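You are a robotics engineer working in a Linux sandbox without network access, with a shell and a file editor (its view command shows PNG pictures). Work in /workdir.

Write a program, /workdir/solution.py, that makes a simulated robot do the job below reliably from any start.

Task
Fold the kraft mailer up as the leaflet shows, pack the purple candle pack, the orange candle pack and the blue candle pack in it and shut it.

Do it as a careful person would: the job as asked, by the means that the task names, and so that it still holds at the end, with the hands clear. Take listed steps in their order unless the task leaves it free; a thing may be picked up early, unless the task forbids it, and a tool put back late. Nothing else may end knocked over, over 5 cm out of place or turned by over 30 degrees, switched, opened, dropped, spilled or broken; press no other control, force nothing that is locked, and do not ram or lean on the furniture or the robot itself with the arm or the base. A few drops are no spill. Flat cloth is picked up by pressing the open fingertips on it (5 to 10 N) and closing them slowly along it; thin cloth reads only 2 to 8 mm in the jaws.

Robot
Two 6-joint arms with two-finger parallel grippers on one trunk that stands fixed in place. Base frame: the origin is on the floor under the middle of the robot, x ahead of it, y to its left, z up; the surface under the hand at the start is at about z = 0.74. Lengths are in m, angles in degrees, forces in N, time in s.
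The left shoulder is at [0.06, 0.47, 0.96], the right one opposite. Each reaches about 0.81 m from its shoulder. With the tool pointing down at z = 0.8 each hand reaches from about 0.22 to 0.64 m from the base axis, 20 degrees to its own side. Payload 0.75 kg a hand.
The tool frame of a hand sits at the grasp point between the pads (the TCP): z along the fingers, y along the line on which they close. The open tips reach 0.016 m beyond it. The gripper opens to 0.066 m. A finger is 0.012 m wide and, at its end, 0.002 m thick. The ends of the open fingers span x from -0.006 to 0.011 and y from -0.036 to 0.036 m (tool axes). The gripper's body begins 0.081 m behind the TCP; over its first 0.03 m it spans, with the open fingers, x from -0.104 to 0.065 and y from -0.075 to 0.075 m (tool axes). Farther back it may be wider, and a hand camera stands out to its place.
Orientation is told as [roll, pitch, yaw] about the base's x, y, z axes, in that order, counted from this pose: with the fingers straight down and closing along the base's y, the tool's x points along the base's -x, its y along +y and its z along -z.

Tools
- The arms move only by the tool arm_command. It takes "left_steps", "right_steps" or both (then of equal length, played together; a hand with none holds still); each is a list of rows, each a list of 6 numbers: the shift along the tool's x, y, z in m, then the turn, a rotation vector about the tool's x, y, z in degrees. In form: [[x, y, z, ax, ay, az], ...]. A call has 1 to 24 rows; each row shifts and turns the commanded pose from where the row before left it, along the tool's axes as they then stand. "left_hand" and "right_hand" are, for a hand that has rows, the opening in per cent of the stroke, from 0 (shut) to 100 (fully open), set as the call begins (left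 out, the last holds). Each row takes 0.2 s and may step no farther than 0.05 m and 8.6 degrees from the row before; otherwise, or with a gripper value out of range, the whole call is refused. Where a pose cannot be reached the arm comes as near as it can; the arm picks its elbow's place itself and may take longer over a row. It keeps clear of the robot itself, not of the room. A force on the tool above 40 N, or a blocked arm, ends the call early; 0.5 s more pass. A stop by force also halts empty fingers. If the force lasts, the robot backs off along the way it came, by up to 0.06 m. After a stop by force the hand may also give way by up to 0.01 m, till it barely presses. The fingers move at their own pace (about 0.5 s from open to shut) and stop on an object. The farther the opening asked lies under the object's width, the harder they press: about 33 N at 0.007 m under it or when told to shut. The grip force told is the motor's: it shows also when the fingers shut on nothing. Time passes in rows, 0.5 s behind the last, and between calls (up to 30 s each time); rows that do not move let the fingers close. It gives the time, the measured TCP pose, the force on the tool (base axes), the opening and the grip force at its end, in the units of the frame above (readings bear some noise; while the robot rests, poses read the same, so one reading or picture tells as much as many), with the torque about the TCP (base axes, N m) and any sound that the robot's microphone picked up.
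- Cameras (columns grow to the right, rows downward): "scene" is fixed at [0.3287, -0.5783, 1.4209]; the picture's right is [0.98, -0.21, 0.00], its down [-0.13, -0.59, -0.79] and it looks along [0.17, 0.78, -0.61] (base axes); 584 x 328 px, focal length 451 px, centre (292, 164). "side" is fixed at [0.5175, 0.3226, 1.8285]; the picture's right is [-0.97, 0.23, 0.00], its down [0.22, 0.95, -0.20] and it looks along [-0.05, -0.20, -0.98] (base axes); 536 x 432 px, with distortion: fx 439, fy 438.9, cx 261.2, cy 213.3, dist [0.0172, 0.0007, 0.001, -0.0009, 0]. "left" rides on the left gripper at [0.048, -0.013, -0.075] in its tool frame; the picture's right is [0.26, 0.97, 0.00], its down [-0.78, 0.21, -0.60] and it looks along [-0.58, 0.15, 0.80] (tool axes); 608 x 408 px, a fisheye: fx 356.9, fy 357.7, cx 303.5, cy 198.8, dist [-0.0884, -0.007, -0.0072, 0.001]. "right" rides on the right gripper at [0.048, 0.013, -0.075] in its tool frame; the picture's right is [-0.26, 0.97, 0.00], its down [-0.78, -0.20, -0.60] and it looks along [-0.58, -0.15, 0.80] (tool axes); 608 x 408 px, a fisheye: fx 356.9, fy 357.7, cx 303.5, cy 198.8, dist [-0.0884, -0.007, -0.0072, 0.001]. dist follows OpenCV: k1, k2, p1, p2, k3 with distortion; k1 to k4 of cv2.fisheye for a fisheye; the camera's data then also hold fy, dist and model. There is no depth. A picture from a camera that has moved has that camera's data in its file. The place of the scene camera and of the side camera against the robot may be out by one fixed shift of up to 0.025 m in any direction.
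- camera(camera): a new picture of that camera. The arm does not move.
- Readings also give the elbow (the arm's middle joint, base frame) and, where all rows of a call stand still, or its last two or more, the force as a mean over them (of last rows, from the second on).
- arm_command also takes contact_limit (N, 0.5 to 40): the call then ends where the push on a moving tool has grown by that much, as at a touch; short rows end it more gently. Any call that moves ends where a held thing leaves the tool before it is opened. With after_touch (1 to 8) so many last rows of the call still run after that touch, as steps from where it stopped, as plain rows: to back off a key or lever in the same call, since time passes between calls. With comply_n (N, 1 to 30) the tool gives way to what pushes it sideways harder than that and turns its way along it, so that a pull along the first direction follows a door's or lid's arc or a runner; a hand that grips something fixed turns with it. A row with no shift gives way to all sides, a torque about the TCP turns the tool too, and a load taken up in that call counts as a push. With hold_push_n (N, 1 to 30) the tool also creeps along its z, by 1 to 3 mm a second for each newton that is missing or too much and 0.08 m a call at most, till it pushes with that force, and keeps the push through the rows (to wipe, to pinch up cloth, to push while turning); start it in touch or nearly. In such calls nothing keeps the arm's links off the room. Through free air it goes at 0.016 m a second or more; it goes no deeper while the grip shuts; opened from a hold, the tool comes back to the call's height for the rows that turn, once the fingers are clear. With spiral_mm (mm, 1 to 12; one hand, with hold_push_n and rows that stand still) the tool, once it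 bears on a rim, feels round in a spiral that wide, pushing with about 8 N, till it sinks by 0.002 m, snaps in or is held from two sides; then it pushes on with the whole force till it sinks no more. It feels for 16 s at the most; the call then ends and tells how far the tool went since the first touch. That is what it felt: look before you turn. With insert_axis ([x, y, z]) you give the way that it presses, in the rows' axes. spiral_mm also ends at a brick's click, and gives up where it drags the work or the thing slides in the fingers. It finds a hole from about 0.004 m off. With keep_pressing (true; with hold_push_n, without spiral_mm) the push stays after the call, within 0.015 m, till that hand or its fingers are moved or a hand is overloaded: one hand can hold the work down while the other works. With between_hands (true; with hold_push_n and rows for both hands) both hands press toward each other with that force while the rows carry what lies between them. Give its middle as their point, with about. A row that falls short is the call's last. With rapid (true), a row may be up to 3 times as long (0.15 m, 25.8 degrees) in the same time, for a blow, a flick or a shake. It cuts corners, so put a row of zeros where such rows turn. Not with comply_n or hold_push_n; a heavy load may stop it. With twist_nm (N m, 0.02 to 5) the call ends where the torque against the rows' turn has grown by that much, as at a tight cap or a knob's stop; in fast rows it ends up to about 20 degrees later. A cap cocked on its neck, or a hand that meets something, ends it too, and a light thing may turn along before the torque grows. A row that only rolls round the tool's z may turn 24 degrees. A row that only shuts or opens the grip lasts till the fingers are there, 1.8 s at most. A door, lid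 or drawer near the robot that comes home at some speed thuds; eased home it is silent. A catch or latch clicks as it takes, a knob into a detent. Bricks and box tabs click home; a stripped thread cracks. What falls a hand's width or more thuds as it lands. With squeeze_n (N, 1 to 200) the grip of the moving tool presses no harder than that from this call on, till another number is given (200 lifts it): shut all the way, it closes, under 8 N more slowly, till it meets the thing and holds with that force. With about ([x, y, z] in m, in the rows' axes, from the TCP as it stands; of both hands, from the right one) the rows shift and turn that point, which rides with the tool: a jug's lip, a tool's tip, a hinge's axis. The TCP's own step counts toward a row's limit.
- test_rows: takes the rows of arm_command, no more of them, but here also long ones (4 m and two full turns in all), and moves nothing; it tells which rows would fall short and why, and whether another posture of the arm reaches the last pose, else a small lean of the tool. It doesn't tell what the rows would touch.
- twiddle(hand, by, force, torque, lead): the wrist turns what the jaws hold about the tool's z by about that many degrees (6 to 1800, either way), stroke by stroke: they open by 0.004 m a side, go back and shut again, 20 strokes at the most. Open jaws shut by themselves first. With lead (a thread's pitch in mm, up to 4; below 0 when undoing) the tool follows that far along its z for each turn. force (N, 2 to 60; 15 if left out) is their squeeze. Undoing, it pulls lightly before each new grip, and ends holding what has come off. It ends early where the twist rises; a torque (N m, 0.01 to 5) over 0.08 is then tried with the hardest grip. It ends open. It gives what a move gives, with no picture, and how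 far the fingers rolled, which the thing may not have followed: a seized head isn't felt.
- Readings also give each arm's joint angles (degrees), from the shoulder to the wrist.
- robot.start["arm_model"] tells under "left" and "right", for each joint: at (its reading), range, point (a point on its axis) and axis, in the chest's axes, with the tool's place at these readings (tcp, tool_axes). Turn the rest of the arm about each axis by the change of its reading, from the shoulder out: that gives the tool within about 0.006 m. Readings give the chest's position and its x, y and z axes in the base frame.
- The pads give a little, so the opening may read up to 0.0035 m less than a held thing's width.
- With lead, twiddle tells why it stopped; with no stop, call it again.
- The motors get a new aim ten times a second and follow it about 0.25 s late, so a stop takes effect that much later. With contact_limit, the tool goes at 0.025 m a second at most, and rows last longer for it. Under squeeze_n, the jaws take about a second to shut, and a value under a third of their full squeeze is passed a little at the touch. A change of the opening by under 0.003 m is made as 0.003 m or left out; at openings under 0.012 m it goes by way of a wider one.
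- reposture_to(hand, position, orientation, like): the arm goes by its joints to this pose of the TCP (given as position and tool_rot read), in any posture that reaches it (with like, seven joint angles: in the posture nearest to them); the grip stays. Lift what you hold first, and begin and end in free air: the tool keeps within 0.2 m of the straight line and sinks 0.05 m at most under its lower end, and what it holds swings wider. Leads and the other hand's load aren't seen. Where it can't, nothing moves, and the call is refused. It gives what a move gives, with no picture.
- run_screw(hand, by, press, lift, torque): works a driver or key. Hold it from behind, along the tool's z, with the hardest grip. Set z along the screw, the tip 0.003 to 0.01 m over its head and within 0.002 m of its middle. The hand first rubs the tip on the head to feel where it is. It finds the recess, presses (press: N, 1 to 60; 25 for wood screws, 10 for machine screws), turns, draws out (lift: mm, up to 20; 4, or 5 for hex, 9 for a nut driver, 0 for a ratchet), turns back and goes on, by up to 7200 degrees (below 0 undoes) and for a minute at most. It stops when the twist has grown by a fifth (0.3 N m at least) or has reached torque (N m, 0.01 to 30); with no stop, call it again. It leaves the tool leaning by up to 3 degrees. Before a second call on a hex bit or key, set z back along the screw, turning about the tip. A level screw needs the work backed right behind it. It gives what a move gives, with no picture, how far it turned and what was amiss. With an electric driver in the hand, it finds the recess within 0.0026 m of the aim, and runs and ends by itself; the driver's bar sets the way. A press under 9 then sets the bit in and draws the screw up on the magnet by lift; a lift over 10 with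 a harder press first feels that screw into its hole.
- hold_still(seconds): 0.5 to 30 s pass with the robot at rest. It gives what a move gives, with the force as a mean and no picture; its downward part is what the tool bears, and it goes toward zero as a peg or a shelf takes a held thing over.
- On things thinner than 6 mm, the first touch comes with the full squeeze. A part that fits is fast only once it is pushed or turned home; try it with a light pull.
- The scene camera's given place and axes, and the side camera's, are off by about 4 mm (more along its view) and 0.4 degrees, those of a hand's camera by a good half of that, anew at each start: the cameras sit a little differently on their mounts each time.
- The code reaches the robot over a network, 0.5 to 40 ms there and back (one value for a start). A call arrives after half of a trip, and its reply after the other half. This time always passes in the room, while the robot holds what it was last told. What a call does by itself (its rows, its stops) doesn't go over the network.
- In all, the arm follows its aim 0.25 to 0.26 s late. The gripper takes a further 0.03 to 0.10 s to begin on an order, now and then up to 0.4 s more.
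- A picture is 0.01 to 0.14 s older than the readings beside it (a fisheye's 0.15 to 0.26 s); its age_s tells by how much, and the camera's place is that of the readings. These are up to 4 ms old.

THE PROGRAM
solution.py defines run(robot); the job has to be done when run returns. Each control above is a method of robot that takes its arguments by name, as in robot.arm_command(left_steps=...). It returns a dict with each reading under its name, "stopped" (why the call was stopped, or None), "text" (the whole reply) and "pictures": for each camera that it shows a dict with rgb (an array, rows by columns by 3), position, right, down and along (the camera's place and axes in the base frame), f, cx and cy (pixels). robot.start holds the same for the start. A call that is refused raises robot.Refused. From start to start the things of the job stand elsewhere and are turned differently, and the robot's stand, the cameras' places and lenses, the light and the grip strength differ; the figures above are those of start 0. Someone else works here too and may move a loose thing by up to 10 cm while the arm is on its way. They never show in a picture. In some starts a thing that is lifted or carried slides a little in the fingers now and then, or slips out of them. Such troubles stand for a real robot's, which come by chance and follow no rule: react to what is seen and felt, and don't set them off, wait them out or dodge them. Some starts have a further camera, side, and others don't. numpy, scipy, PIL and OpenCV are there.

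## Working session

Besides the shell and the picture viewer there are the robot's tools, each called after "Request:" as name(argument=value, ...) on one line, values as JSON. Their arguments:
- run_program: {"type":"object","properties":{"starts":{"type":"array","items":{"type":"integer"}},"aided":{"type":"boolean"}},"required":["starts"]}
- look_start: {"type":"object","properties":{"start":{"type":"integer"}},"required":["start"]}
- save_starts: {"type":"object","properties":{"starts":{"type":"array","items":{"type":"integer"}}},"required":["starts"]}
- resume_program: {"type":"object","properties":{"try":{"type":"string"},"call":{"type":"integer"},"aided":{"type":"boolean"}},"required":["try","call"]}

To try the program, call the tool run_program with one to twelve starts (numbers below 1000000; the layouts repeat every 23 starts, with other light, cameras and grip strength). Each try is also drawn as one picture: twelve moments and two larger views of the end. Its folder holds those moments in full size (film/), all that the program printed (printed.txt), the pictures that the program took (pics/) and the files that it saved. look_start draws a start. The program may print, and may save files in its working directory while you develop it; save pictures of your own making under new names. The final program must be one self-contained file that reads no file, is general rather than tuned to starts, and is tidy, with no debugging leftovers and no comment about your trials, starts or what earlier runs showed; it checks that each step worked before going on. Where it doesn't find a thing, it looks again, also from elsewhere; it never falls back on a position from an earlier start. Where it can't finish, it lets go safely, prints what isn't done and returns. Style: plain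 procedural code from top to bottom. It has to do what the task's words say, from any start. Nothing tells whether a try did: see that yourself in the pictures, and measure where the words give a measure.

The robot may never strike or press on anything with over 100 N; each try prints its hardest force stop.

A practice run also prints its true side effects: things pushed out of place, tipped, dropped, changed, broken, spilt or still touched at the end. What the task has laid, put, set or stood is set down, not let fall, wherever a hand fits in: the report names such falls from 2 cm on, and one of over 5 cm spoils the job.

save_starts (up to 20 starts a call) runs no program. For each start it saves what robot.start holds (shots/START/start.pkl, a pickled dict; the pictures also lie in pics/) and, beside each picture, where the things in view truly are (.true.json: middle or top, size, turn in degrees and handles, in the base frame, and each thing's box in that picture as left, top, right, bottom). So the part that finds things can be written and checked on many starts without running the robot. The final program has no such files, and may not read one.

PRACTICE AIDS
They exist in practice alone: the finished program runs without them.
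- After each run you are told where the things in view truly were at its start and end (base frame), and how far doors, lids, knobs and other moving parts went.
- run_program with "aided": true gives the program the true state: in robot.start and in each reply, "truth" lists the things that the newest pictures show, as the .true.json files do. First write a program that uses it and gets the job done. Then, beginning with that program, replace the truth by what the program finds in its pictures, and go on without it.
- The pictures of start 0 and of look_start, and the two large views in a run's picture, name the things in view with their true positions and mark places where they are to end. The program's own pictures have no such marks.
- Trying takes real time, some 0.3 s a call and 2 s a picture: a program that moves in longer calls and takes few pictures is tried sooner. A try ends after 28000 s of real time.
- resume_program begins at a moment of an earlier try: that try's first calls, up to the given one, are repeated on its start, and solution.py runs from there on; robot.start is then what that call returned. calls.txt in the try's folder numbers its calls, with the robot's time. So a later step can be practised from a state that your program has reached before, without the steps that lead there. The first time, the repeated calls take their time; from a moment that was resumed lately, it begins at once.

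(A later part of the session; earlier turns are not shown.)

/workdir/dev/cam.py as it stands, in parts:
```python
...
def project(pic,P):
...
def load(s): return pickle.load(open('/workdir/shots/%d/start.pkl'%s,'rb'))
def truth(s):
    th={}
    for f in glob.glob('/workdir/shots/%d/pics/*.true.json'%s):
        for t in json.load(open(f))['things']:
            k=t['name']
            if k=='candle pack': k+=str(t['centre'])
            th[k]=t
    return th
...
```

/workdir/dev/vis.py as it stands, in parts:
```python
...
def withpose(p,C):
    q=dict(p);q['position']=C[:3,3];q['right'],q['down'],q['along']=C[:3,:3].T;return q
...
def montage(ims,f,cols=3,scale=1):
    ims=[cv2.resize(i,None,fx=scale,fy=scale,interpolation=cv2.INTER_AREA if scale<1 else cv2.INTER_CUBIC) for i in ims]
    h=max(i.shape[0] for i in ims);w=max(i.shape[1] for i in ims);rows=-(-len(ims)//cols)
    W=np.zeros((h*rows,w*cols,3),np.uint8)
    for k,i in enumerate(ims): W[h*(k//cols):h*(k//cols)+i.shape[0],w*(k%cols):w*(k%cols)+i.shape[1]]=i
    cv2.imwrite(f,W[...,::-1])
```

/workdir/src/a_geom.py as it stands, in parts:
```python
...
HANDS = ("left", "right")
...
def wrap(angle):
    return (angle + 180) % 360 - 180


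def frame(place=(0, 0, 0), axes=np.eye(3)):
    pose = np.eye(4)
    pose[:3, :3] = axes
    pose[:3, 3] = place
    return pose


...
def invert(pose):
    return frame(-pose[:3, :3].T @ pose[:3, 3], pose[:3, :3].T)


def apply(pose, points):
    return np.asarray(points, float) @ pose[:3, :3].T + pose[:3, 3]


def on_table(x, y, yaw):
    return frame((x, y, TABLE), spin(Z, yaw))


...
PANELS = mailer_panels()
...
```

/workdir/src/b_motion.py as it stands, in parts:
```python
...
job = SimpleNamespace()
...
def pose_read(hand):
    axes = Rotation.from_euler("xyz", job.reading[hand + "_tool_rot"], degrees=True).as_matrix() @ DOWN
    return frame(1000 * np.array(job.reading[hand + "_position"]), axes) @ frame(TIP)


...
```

View /workdir/m1.png

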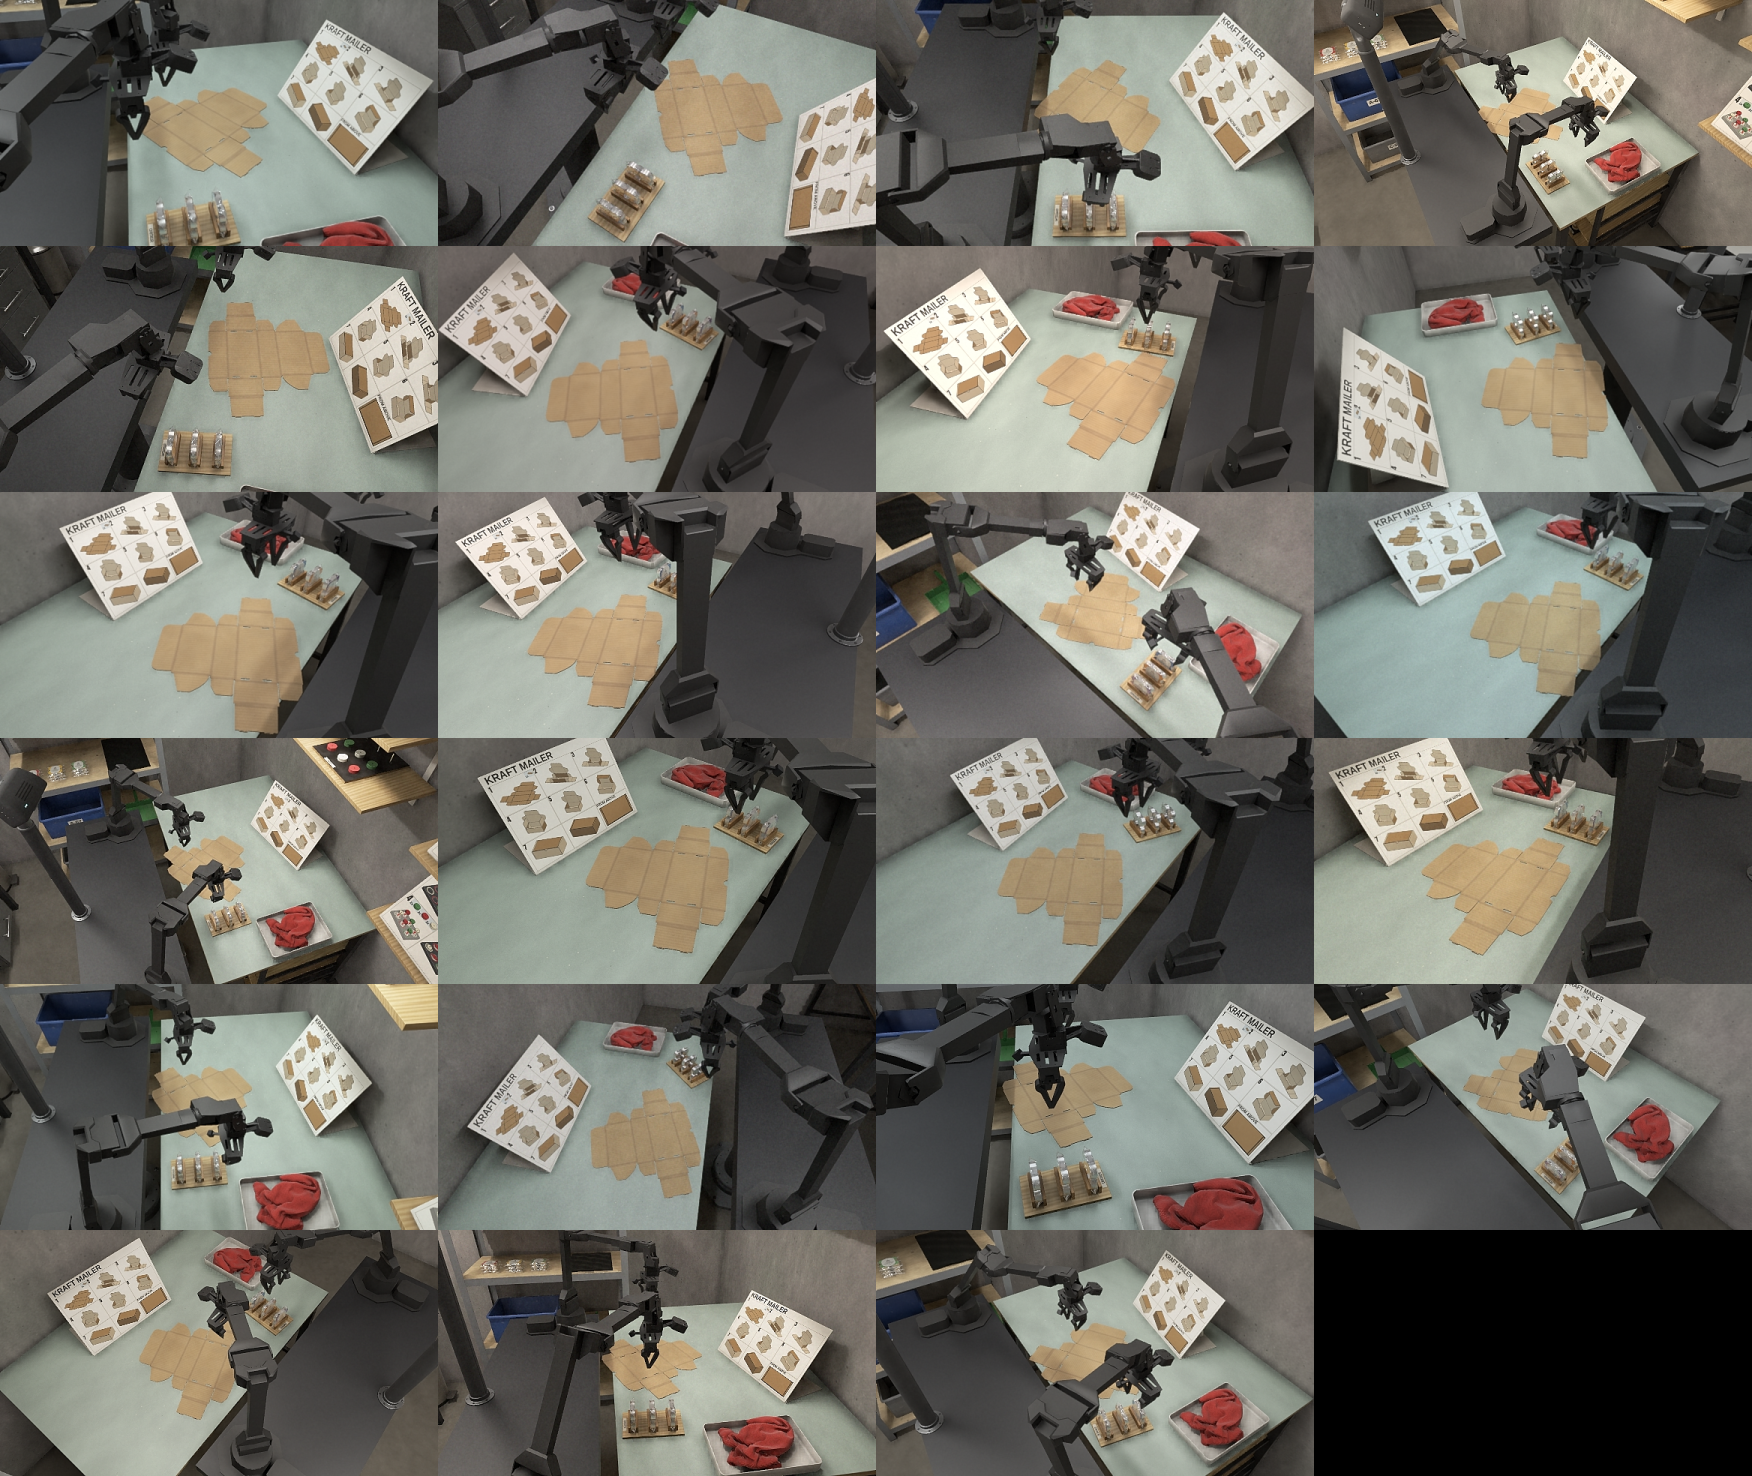

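```bash
cd /workdir/dev; time python3 t5.py | cut -c1-220; cat t4.py; sed -n '/^def run/,$p' ../runs/005_start12/solution.py
```

```text
3 left 0 113 18 [1.6 1.9 1.7] off [-0.5 -0.1  0.1  0.2 -1.4  0.3] ('cam', array([-0.5,  0.3,  2.9]), array([-0.1,  0.2,  0.1])) []
3 left 1 111 18 [1.6 1.8 1.7] off [-0.5  0.2  0.2  0.1 -1.3  0.3]  [0.0, -0.01, -0.07, -0.48, 0.07, 0.66]
3 left 2 110 18 [1.6 1.9 1.7] off [-0.5  0.1  0.2  0.2 -1.3  0.2]  [0.0, -0.01, -0.09, -0.22, 0.15, 0.14, -0.0, 0.02, 0.02, -0.07, -0.02, 0.11]
3 left 3 108 18 [1.6 1.8 1.7] off [-0.5  0.3  0.4  0.1 -1.3  0.2]  [0.0, -0.03, -0.15, -0.19, 0.57, 0.13, 0.0, 0.03, 0.04, -0.06, -0.06, 0.08, 0.01, 0.02, -0.05, 0.02, -0.02, 0.05]
3 right 0 120 22 [1.1 1.4 1.3] off [ 0.6  0.3 -0.2 -2.2  0.9 -1.1] ('cam', array([ 1.8,  0. , -4.1]), array([-0.2, -0.3, -0.4])) []
3 right 1 119 22 [1.1 1.4 1.3] off [ 0.6  0.5 -0.1 -2.2  0.9 -1.2]  [-0.0, -0.0, -0.07, -0.36, 0.06, 0.04]
3 right 2 119 22 [1.1 1.4 1.3] off [ 0.6  0.4 -0.1 -2.2  0.9 -1.2]  [-0.0, -0.0, -0.07, -0.4, 0.06, -0.09, 0.0, 0.05, -0.01, 0.01, 0.0, 0.02]
3 right 3 115 22 [1.1 1.3 1.2] off [ 0.6  0.6 -0.2 -2.1  0.9 -1.2]  [0.0, -0.03, -0.03, -0.28, 0.22, -0.11, -0.0, 0.07, -0.02, -0.01, -0.03, 0.01, -0.01, -0.04, -0.06, -0.15, 0.06, -0.05]
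22 left 0 177 22 [1.1 1.6 1.9] off [-1.3  0.8 -0.5  4.5  0.6  0.7] ('cam', array([-0.8,  0.1, -5. ]), array([-0.1,  0.1,  0.1])) []
22 left 1 171 22 [1.  1.6 1.9] off [-1.3  1.3 -1.4  4.5  0.5  0.7]  [-0.0, -0.04, 0.21, -0.66, -0.28, 0.2]
22 left 2 170 22 [1.  1.6 1.9] off [-1.3  1.3 -1.4  4.5  0.5  0.7]  [0.0, -0.05, 0.23, -0.32, -0.15, 0.16, -0.0, 0.12, -0.12, -0.09, -0.04, 0.02]
22 left 3 167 22 [1.  1.6 1.8] off [-1.3  1.6 -1.4  4.4  0.5  0.7]  [0.0, -0.09, 0.24, -0.34, -0.28, 0.14, -0.0, 0.13, -0.12, -0.11, -0.03, -0.0, -0.01, 0.07, 0.01, 0.02, -0.01, -0.02]
22 right 0 101 22 [0.8 1.1 1. ] off [ 1.4  0.1 -0.3 -2.2 -1.7  0.3] ('cam', array([-3.7, -1.1,  6.4]), array([-0.3,  0. ,  0. ])) []
22 right 1 99 22 [0.8 1.1 1. ] off [ 1.4  0.2  0.2 -2.2 -1.7  0.3]  [-0.0, -0.01, -0.15, 0.05, 0.13, -0.46]
22 right 2 99 22 [0.8 1.1 1. ] off [ 1.4  0.2  0.1 -2.2 -1.7  0.3]  [0.0, -0.01, -0.14, 0.18, 0.46, -0.13, 0.0, 0.02, 0.01, -0.03, -0.07, -0.04]
22 right 3 98 22 [0.8 1.1 1. ] off [ 1.4  0.2  0.1 -2.1 -1.8  0.3]  [-0.0, -0.01, -0.13, 0.14, 0.42, -0.1, -0.0, 0.02, 0.01, -0.04, -0.08, -0.06, -0.0, 0.0, 0.0, -0.15, -0.03, -0.03]
12 left 0 73 14 [1.  1.  1.4] off [-0.2 -0.2  0.2 -1.3 -2.3 -2. ] ('cam', array([ 2.9,  0.2, -3.5]), array([-0.1,  0. , -0. ])) []
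12 left 1 70 14 [1.  1.  1.4] off [-0.2 -0.4  0.5 -1.3 -2.2 -2. ]  [-0.0, 0.03, -0.12, -0.12, 0.09, 1.32]
12 left 2 67 14 [1.1 1.  1.4] off [-0.2 -0.4  0.5 -1.3 -2.2 -2. ]  [0.0, 0.04, -0.15, 0.36, 0.9, 0.05, -0.0, -0.05, 0.06, -0.11, -0.17, 0.19]
12 left 3 63 14 [1.  0.9 1.4] off [-0.2 -0.6  0.7 -1.3 -2.  -2. ]  [0.0, 0.04, -0.15, 0.26, 0.84, 0.02, 0.0, -0.06, 0.07, -0.07, -0.21, 0.12, 0.05, 0.01, 0.02, -0.0, 0.15, 0.07]
12 right 0 79 22 [0.9 1.3 0.9] off [-1.1 -0.1 -0.1  3.2 -0.1  2.1] ('cam', array([-1.4,  1.6,  2.3]), array([-0.1,  0.1,  0.2])) []
12 right 1 77 22 [0.9 1.2 0.9] off [-1.1  0.1 -0.5  3.2 -0.1  2.1]  [0.0, -0.02, 0.13, -0.27, -0.26, -0.67]
12 right 2 77 22 [0.9 1.2 0.9] off [-1.1  0.1 -0.5  3.2 -0.1  2.1]  [-0.0, -0.02, 0.13, -0.49, -0.29, -0.09, 0.0, 0.01, -0.05, 0.05, 0.01, -0.07]
12 right 3 73 22 [0.9 1.2 0.9] off [-1.1  0.3 -1.1  3.2 -0.1  2.1]  [-0.0, -0.06, 0.35, -0.35, -0.34, -0.05, -0.0, 0.04, -0.11, 0.03, -0.03, -0.07, 0.02, 0.04, 0.05, 0.03, -0.0, -0.01]
from vis import *
import vis
from scipy.optimize import least_squares
res=pickle.load(open('/tmp/res.pkl','rb'))
out={}
for st in res:
    out[st]=[]
    for l,C,inf in res[st]:
        C,inf=pnp(l['pic'],C,ranges=(4,3,3));out[st].append((l['cam'],joints(l['read'],l['cam']),meas(l['read'],l['cam']),campose(l['pic']),C,inf,l['cmd'][l['cam']],l['read']))
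    print(st,np.mean([o[5]['rms'] for o in out[st]]))
pickle.dump(out,open('/tmp/res2.pkl','wb'))
def run(robot):
    b=Bot(robot);M=mailer(robot.start['truth']);c=M[:3,3]
    rng=np.random.default_rng(1)
    park={'left':T([.3,.42,1.0],R0),'right':T([.3,-.42,1.0],R0)}
    b.move(left=park['left'],right=park['right'])
    b.snap('scene');b.snap('side')
    cam=np.array([-.58,0,.8])
    for h,sg in(('left',1),('right',-1)):
        n=0
        while n<24:
            R=Rz(rng.uniform(-180,180));R=R@Ry(rng.uniform(0,55))@R.T@Rz(rng.uniform(-180,180))@R0
            p=c+[rng.uniform(-.12,.2),rng.uniform(-.15,.2)*sg,rng.uniform(.05,.2)]
            A=T(p,R);q=ik(h,A)
            if not ok(q,15) or q[4]<np.radians(20) or abs(q[3])>np.radians(110): continue
            if p[0]<.27 or (p-.15*R[:,2])[0]<.2: continue
            d=R@cam;o=p+R@[.048,0,-.075]
            if d[2]>-.6: continue
            hit=o+d*(.74-o[2])/d[2];l=np.linalg.inv(M)@np.r_[hit,1]
            k=max(abs(abs(l[0])-.12)/.06,abs(l[1]-.04)/.12)
            if k>1: continue
            if h=='right' and p[1]<-.12 and p[2]<.88: continue
            P=jpath(h,b.cmd[h],A)
            if min(x[2,3] for x in P)<.785 or len(P)>30: continue
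            b.move(**{h:P},step=.045)
            robot.hold_still(seconds=.5);b.last=robot.hold_still(seconds=.5)
            b.snap(h);n+=1
        up=b.cmd[h].copy();up[2,3]=1.0
        b.move(**{h:up})
        b.move(**{h:jpath(h,b.cmd[h],park[h])},step=.045)
    b.save()
real	0m34.898s
user	0m34.984s
sys	0m0.044s
```

```bash
cd /workdir; python3 - <<'E'
import sys;sys.path.insert(0,'dev')
from vis import *
L=pickle.load(open('runs/079_start12/log.pkl','rb'))['log']
L2=pickle.load(open('runs/076_start12/log.pkl','rb'))['log']
ims=[l['pic']['rgb'] for l in L if l['cam']=='right'][:8:2]+[l['pic']['rgb'] for l in L2 if l['cam']=='left'][:2]
for s in (0,7,13): ims.append(load(s)['pictures']['left']['rgb'])
montage(ims,'m1.png',3,1)
E
```

```text
(no output)
```

View /workdir/m1.png

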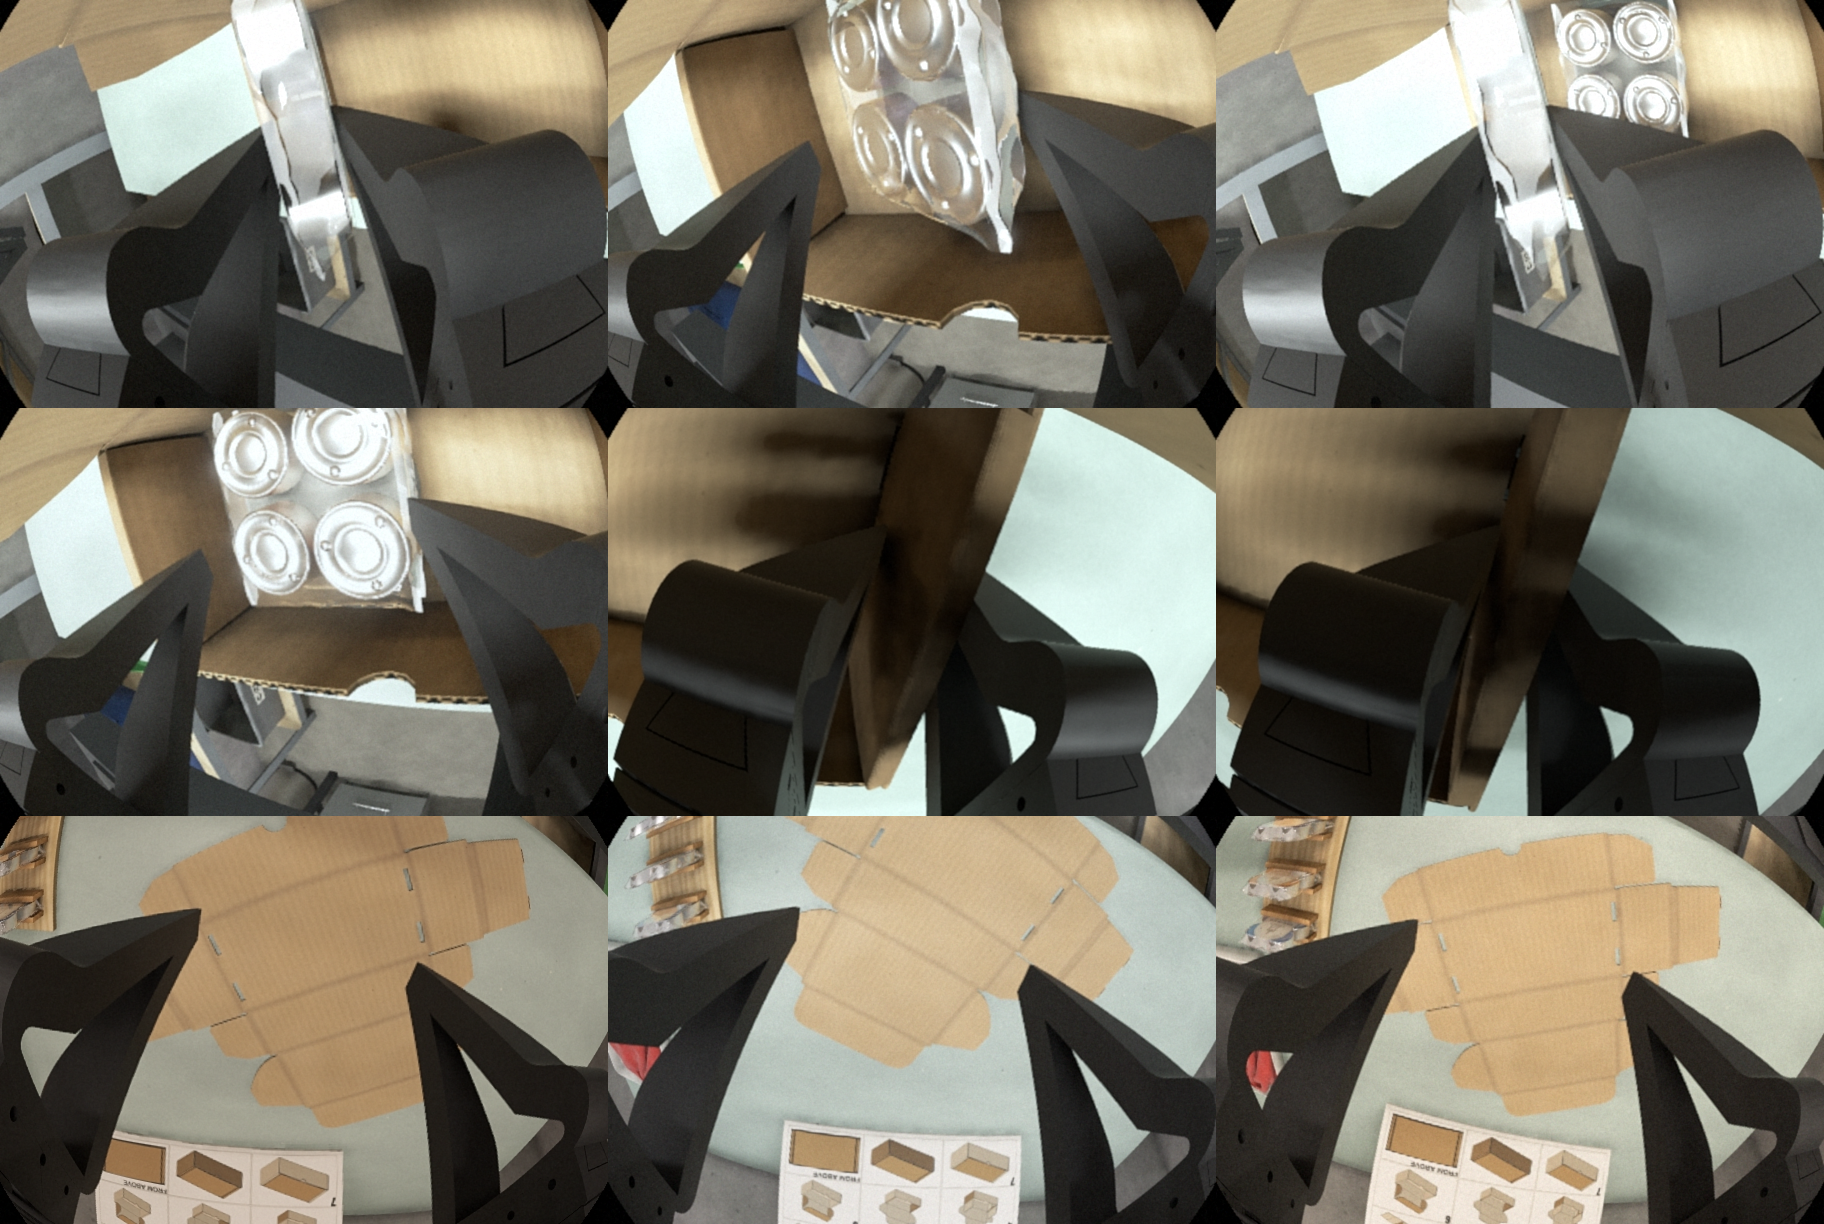

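```bash
cd /workdir; for d in $(ls runs | cut -c1-3 | uniq -c | awk '$1>1{print $2}' | tail -5); do for r in runs/${d}_*; do echo $r $(stat -c %y $r/solution.py | cut -c12-19) $(stat -c %y $r/calls.txt | cut -c12-19) $(tail -1 $r/out.txt 2>/dev/null); done; done; cat src/a_geom.py src/b_motion.py > /tmp/core.py; python3 - <<'E'
import sys;sys.path.insert(0,'/tmp');sys.path.insert(0,'dev')
from core import *
import pickle
np.set_printoptions(precision=2,suppress=True,linewidth=200)
for s in (0,1,2,5,9,12):
    st=pickle.load(open(f'shots/{s}/start.pkl','rb'));job.reading=st
    for h in HANDS:
        p=st['pictures'][h];C=frame(1000*p['position'],np.array([p['right'],p['down'],p['along']]).T)
        M=invert(pose_read(h))@C
        print(s,h,M[:3,3],M[:3,2],p['f'],p['cx'],p['cy'],p['dist'],p['rgb'].shape)
    print({k:(v['f'],v.get('model'),v.get('dist'),v['rgb'].shape) for k,v in st['pictures'].items() if k in('scene','side')})
E
```

```text
runs/041_start12 18:43:35 00:00:00 #27 t50 real 79
runs/041_start22 18:43:16 00:00:00 #24 t40 real 56
runs/041_start3 18:43:16 00:00:00 #30 t54 real 85
runs/041_start5 18:43:16 00:00:00 #22 t43 real 60
runs/041_start7 18:43:17 00:00:00 #30 t52 real 83
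runs/053_start12 20:39:44 00:00:00 #12 t21 real 21
runs/053_start3 20:39:43 00:00:00 #21 t32 real 32
runs/054_start12 20:43:31 00:00:00 #114 t168 real 204
runs/054_start3 20:43:30 00:00:00 #227 t394 real 524
runs/057_start12 21:11:14 00:00:00 #144 t249 real 255
runs/057_start22 21:11:13 00:00:00 #57 t108 real 88
runs/057_start3 21:11:14 00:00:00 #156 t293 real 303
runs/059_start12 21:29:30 00:00:00 #248 t405 real 530
runs/059_start22 21:29:30 00:00:00 #78 t105 real 111
0 left [ 45.93 -13.71 -92.22] [-0.58  0.15  0.8 ] 356.9 303.5 198.8 [-0.09 -0.01 -0.01  0.  ] (408, 608, 3)
0 right [ 46.09  12.72 -93.13] [-0.58 -0.15  0.8 ] 356.9 303.5 198.8 [-0.09 -0.01 -0.01  0.  ] (408, 608, 3)
{'scene': (450.6, None, None, (328, 584, 3)), 'side': (439.0, 'radial', array([ 0.02,  0.  ,  0.  , -0.  ,  0.  ]), (432, 536, 3))}
1 left [ 44.65 -12.71 -92.49] [-0.58  0.15  0.8 ] 356.9 303.5 198.8 [-0.09 -0.01 -0.01  0.  ] (408, 608, 3)
1 right [ 45.51  12.08 -93.34] [-0.58 -0.15  0.8 ] 356.9 303.5 198.8 [-0.09 -0.01 -0.01  0.  ] (408, 608, 3)
{'scene': (450.6, None, None, (328, 584, 3)), 'side': (591.4, 'radial', array([ 0.02,  0.  ,  0.  , -0.  ,  0.  ]), (432, 536, 3))}
2 left [ 44.83 -11.24 -92.34] [-0.58  0.15  0.8 ] 356.9 303.5 198.8 [-0.09 -0.01 -0.01  0.  ] (408, 608, 3)
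2 right [ 45.17  12.34 -93.08] [-0.58 -0.15  0.8 ] 356.9 303.5 198.8 [-0.09 -0.01 -0.01  0.  ] (408, 608, 3)
{'scene': (431.3, None, None, (328, 584, 3)), 'side': (591.4, 'radial', array([ 0.02,  0.  ,  0.  , -0.  ,  0.  ]), (432, 536, 3))}
5 left [ 44.45 -11.77 -92.23] [-0.58  0.15  0.8 ] 356.9 303.5 198.8 [-0.09 -0.01 -0.01  0.  ] (408, 608, 3)
5 right [ 45.95  12.39 -92.89] [-0.58 -0.15  0.8 ] 356.9 303.5 198.8 [-0.09 -0.01 -0.01  0.  ] (408, 608, 3)
{'scene': (391.8, None, None, (328, 584, 3)), 'side': (420.6, 'radial', array([ 0.02,  0.  ,  0.  , -0.  ,  0.  ]), (432, 536, 3))}
9 left [ 44.62 -12.12 -92.25] [-0.58  0.15  0.8 ] 356.9 303.5 198.8 [-0.09 -0.01 -0.01  0.  ] (408, 608, 3)
9 right [ 45.55  12.04 -92.95] [-0.58 -0.15  0.8 ] 356.9 303.5 198.8 [-0.09 -0.01 -0.01  0.  ] (408, 608, 3)
{'scene': (393.6, None, None, (328, 584, 3)), 'side': (434.6, 'radial', array([ 0.02,  0.  ,  0.  , -0.  ,  0.  ]), (432, 536, 3))}
12 left [ 45.59 -13.76 -92.59] [-0.58  0.15  0.8 ] 356.9 303.5 198.8 [-0.09 -0.01 -0.01  0.  ] (408, 608, 3)
12 right [ 45.81  12.57 -93.06] [-0.58 -0.15  0.8 ] 356.9 303.5 198.8 [-0.09 -0.01 -0.01  0.  ] (408, 608, 3)
{'scene': (450.6, None, None, (328, 584, 3)), 'side': (487.1, 'radial', array([ 0.02,  0.  ,  0.  , -0.  ,  0.  ]), (432, 536, 3))}
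```

```bash
cd /workdir; python3 - <<'E'
import sys;sys.path.insert(0,'/tmp');sys.path.insert(0,'dev')
from vis import *
import core
out=pickle.load(open('/tmp/res.pkl','rb'))
res=0.25;xs=np.arange(-5,252,res);ys=np.arange(292,-126,-res);Xg,Yg=np.meshgrid(xs,ys)
acc=np.zeros(Xg.shape+(3,));ws=np.zeros(Xg.shape)
for st in (3,12):
  for l,C,inf in out[st]:
    q=withpose(l['pic'],C);rgb=l['pic']['rgb'].astype(np.float32);g=rgb.mean(2);b=np.percentile(g,80)
    ok=(~ndi.binary_dilation(ndi.binary_opening(g<.5*b,iterations=3),iterations=5)).astype(np.float32)
    for s in(1,-1):
        P=np.stack([s*Xg,Yg,0*Xg+3],-1)[::4,::4]/1000;uv=cv2.resize(project(q,P).astype(np.float32),None,fx=4,fy=4)[:Xg.shape[0],:Xg.shape[1]]
        uv=np.roll(uv,(-1,-1),(0,1))
        d=np.linalg.norm(P-C[:3,3],axis=2);w=cv2.resize(((C[2,3]/d)**10/d**4*(((P-C[:3,3])@C[:3,2])>.03)).astype(np.float32),None,fx=4,fy=4)[:Xg.shape[0],:Xg.shape[1]]*cv2.remap(ok,uv[...,0],uv[...,1],1)
        acc+=cv2.remap(rgb/b,uv[...,0],uv[...,1],cv2.INTER_CUBIC)*w[...,None];ws+=w
im=np.clip(acc/ws[...,None]*190,0,255).astype(np.uint8)
for n,p in core.PANELS.items():
    o=np.array(p[3]);pts=np.c_[(o[:,0]+5)/res,(292-o[:,1])/res]
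    cv2.polylines(im,[(pts*16).astype(np.int32)],True,(0,0,255),1,cv2.LINE_AA,4)
cv2.imwrite('m1.png',np.ascontiguousarray(np.rot90(im))[...,::-1])
# colour stats
for s in range(0,23,2):
    st=load(s);t=truth(s)['kraft mailer'];row=[]
    for c,p in st['pictures'].items():
        rgb=cv2.blur(p['rgb'].astype(np.float32),(3,3));k=(rgb[...,0]-rgb[...,1])/(rgb[...,0]+rgb[...,1]+10);k2=(rgb[...,0]-rgb[...,2])/(rgb[...,0]+rgb[...,2]+10)
        def at(P):
            uv=project(p,P).round().astype(int);ok=(uv[:,0]>0)&(uv[:,1]>0)&(uv[:,0]<k.shape[1])&(uv[:,1]<k.shape[0]);uv=uv[ok];uv=uv[rgb[uv[:,1],uv[:,0],1]>80]
            return '%3.0f,%3.0f'%(100*np.median(k[uv[:,1],uv[:,0]]),100*np.median(k2[uv[:,1],uv[:,0]])) if len(uv) else '   -   '
        r=np.random.rand(400,3)
        dark=(rgb[...,1]<60)&(rgb[...,1]>30)
        row.append('%s c%s t%s d%3.0f'%(c[:2],at(np.array(t['centre'])+(r-.5)*[.15,.15,0]),at(np.array([.3,-.3,.74])+r*[.42,1,0]),100*np.median(k[dark])))
    print(s,' | '.join(row))
E
```

```text
0 sc c  6, 19 t -4, -2 d -0 | ri c  5, 15 t -3, -2 d  1 | le c 10, 25 t  1,  5 d  5 | si c  7, 18 t -4, -2 d -1
2 sc c  7, 21 t -3,  1 d  1 | ri c  3, 15 t -5, -4 d -1 | le c  6, 18 t -2,  1 d  2 | si c  3,  5 t -1,  3 d  3
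4 sc c  8, 22 t -2,  1 d  1 | ri c  5, 16 t -3, -1 d  0 | le c  5, 17 t -1,  1 d -1 | si c  9, 22 t -1,  2 d  3
6 sc c  9, 23 t -1,  3 d  2 | ri c  5, 14 t  1,  3 d  3 | le c  6, 18 t  0,  2 d  1 | si c  8, 19 t -3, -2 d  0
8 sc c  8, 21 t -3,  0 d  1 | ri c  6, 18 t -1,  3 d  2 | le c  9, 23 t  0,  4 d  4 | si c  5, 18 t -4, -3 d -1
10 sc c  8, 21 t -1,  2 d  3 | ri c  5, 17 t -1,  2 d  1 | le c  7, 21 t -3,  1 d  1 | si c  8, 22 t -0,  3 d  2
12 sc c  7, 18 t -2,  1 d  3 | ri c  4, 16 t  0,  3 d -1 | le c  3, 15 t -1,  3 d -2 | si c  6, 19 t -4, -1 d  0
14 sc c  7, 20 t -3, -1 d  0 | ri c  6, 18 t -2, -0 d  1 | le c  7, 19 t  1,  6 d  2 | si c  9, 23 t -1,  2 d  2
16 sc c  1,  5 t -4, -1 d -0 | ri c   -    t  0,  0 d  3 | le c  7, 22 t -2,  2 d  2 | si c  8, 21 t -3,  0 d  1
18 sc c  6, 18 t -4, -3 d  0 | ri c  5, 17 t -1, -0 d -0 | le c  7, 19 t -3, -1 d  0 | si c  6, 20 t -4, -1 d -1
20 sc c  8, 23 t  1,  4 d  2 | ri c  6, 19 t -2,  0 d  2 | le c  7, 21 t  2,  8 d  2 | si c  8, 23 t -2,  3 d  2
22 sc c  7, 21 t -2,  1 d  1 | ri c  8, 22 t  7, 19 d  3 | le c  8, 21 t -2,  2 d  3 | si c  7, 16 t -3,  1 d  2
```

View /workdir/m1.png

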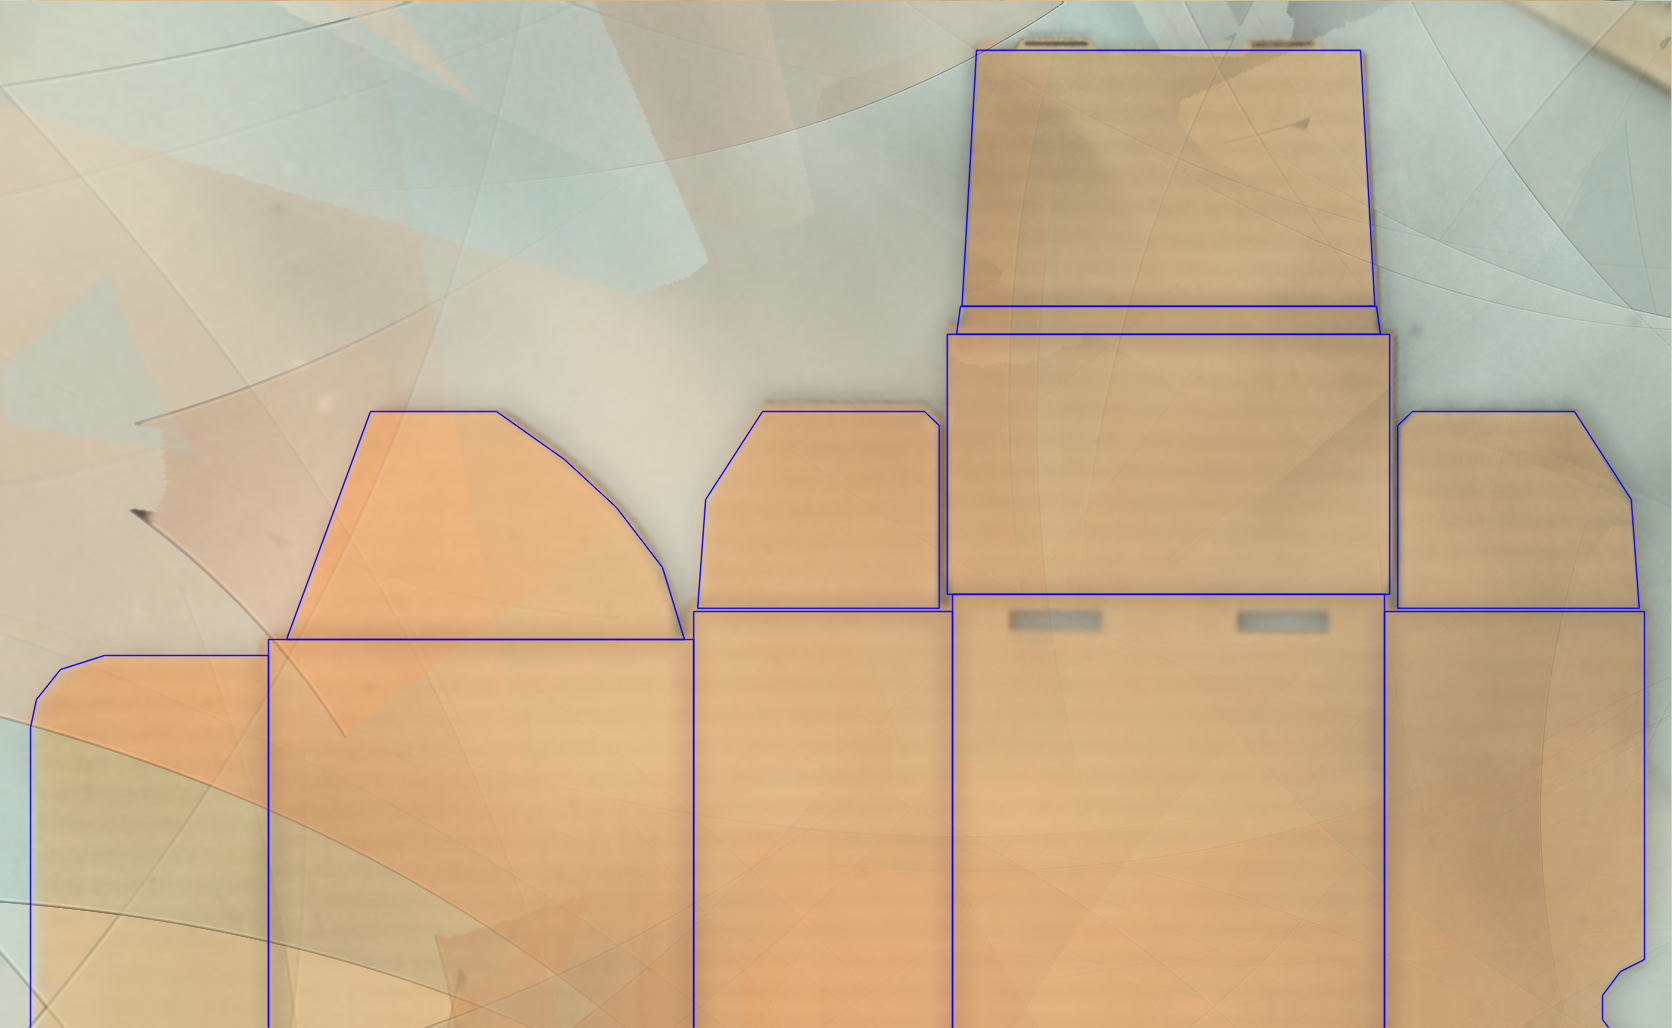

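```bash
cd /workdir; python3 - <<'E'
import sys;sys.path.insert(0,'/tmp');sys.path.insert(0,'dev')
from vis import *
import core
np.set_printoptions(precision=1,suppress=True,linewidth=200)
sz={}
for s in range(23):
    T_=truth(s)
    for k,t in T_.items():
        if 'size' in t: sz.setdefault(t['name'],set()).add((tuple(t['size']),t.get('centre',[0,0,0])[2]))
    r=T_.get('order rack')
    if r:
        R=core.on_table(1000*r['centre'][0],1000*r['centre'][1],r['yaw'])
        print(s,[round(1000*v) for v in r['centre'][:2]],r['yaw'],[tuple(core.apply(core.invert(R),1000*np.array(t['centre'])).round()[:2].astype(int).tolist())+(round(core.wrap(t['yaw']-r['yaw'])),) for t in T_.values() if t['name']=='candle pack'])
for k,v in sz.items(): print(k,v)
ims=[]
for h in('left','right'):
  for s in(0,13):
    ims.append(cv2.resize(load(s)['pictures'][h]['rgb'][60:200,150:460],None,fx=2,fy=2,interpolation=cv2.INTER_CUBIC))
ims+= [load(s)['pictures']['right']['rgb'] for s in (3,12,16,22,1)]
montage(ims,'m1.png',3,1)
E
```

```text
0 [368, -90] -89.0 [(0, -64, 0), (0, 0, 0), (0, 64, 0)]
1 [383, -220] 174.0 [(0, -64, 0), (0, 0, 0), (-1, 64, 0)]
2 [381, -311] -90.0 [(0, -64, 0), (0, 0, 0), (0, 64, 0)]
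3 [322, -327] -179.0 [(0, -64, 0), (0, 0, 0), (-1, 64, 0)]
4 [360, -103] -81.0 [(0, -64, 0), (0, 0, 0), (-1, 64, 0)]
5 [356, -86] -105.0 [(-1, -65, 0), (0, 0, 0), (0, 64, 0)]
7 [369, -162] -79.0 [(0, -64, 0), (0, 0, 0), (-1, 64, 0)]
8 [352, -152] -99.0 [(0, -64, 0), (0, 0, 0), (0, 64, 0)]
9 [350, -94] -96.0 [(0, -63, 0), (0, 0, 0), (0, 64, 0)]
10 [379, -104] -91.0 [(0, -64, 0), (0, 0, 0), (0, 64, 0)]
11 [370, -167] -94.0 [(-1, -64, 0), (0, 0, 0), (1, 64, 0)]
12 [433, -210] -88.0 [(0, -64, 0), (0, 0, 0), (1, 64, 0)]
13 [376, -103] -95.0 [(1, -64, 0), (0, 0, 0), (0, 64, 0)]
14 [429, -77] -30.0 [(-1, -64, 0), (0, 0, 0), (0, 64, 0)]
15 [336, -131] -94.0 [(0, -64, 0), (0, 0, 0), (0, 64, 0)]
16 [364, -259] -90.0 [(1, -64, 0), (0, 0, 0), (0, 64, 0)]
17 [396, -159] 46.0 [(0, -64, 0), (0, 0, 0), (0, 64, 0)]
18 [355, -109] 96.0 [(0, -64, 0), (0, 0, 0), (0, 64, 0)]
19 [346, -125] -88.0 [(0, -64, 0), (0, 0, 0), (-1, 64, 0)]
20 [373, -101] -97.0 [(0, -64, 0), (0, 0, 0), (-1, 63, 0)]
21 [347, -111] -94.0 [(-1, -64, 0), (0, 0, 0), (0, 64, 0)]
22 [355, -292] -102.0 [(1, -63, 0), (0, 0, 0), (0, 64, 0)]
kraft mailer {((0.206, 0.108, 0.003), 0.741)}
candle pack {((0.08, 0.075, 0.017), 0.787)}
kraft mailer inside {((0.162, 0.081), 0)}
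order rack {((0.12, 0.2, 0.033), 0.756)}
plastic tray {((0.205, 0.3, 0.036), 0.758)}
```

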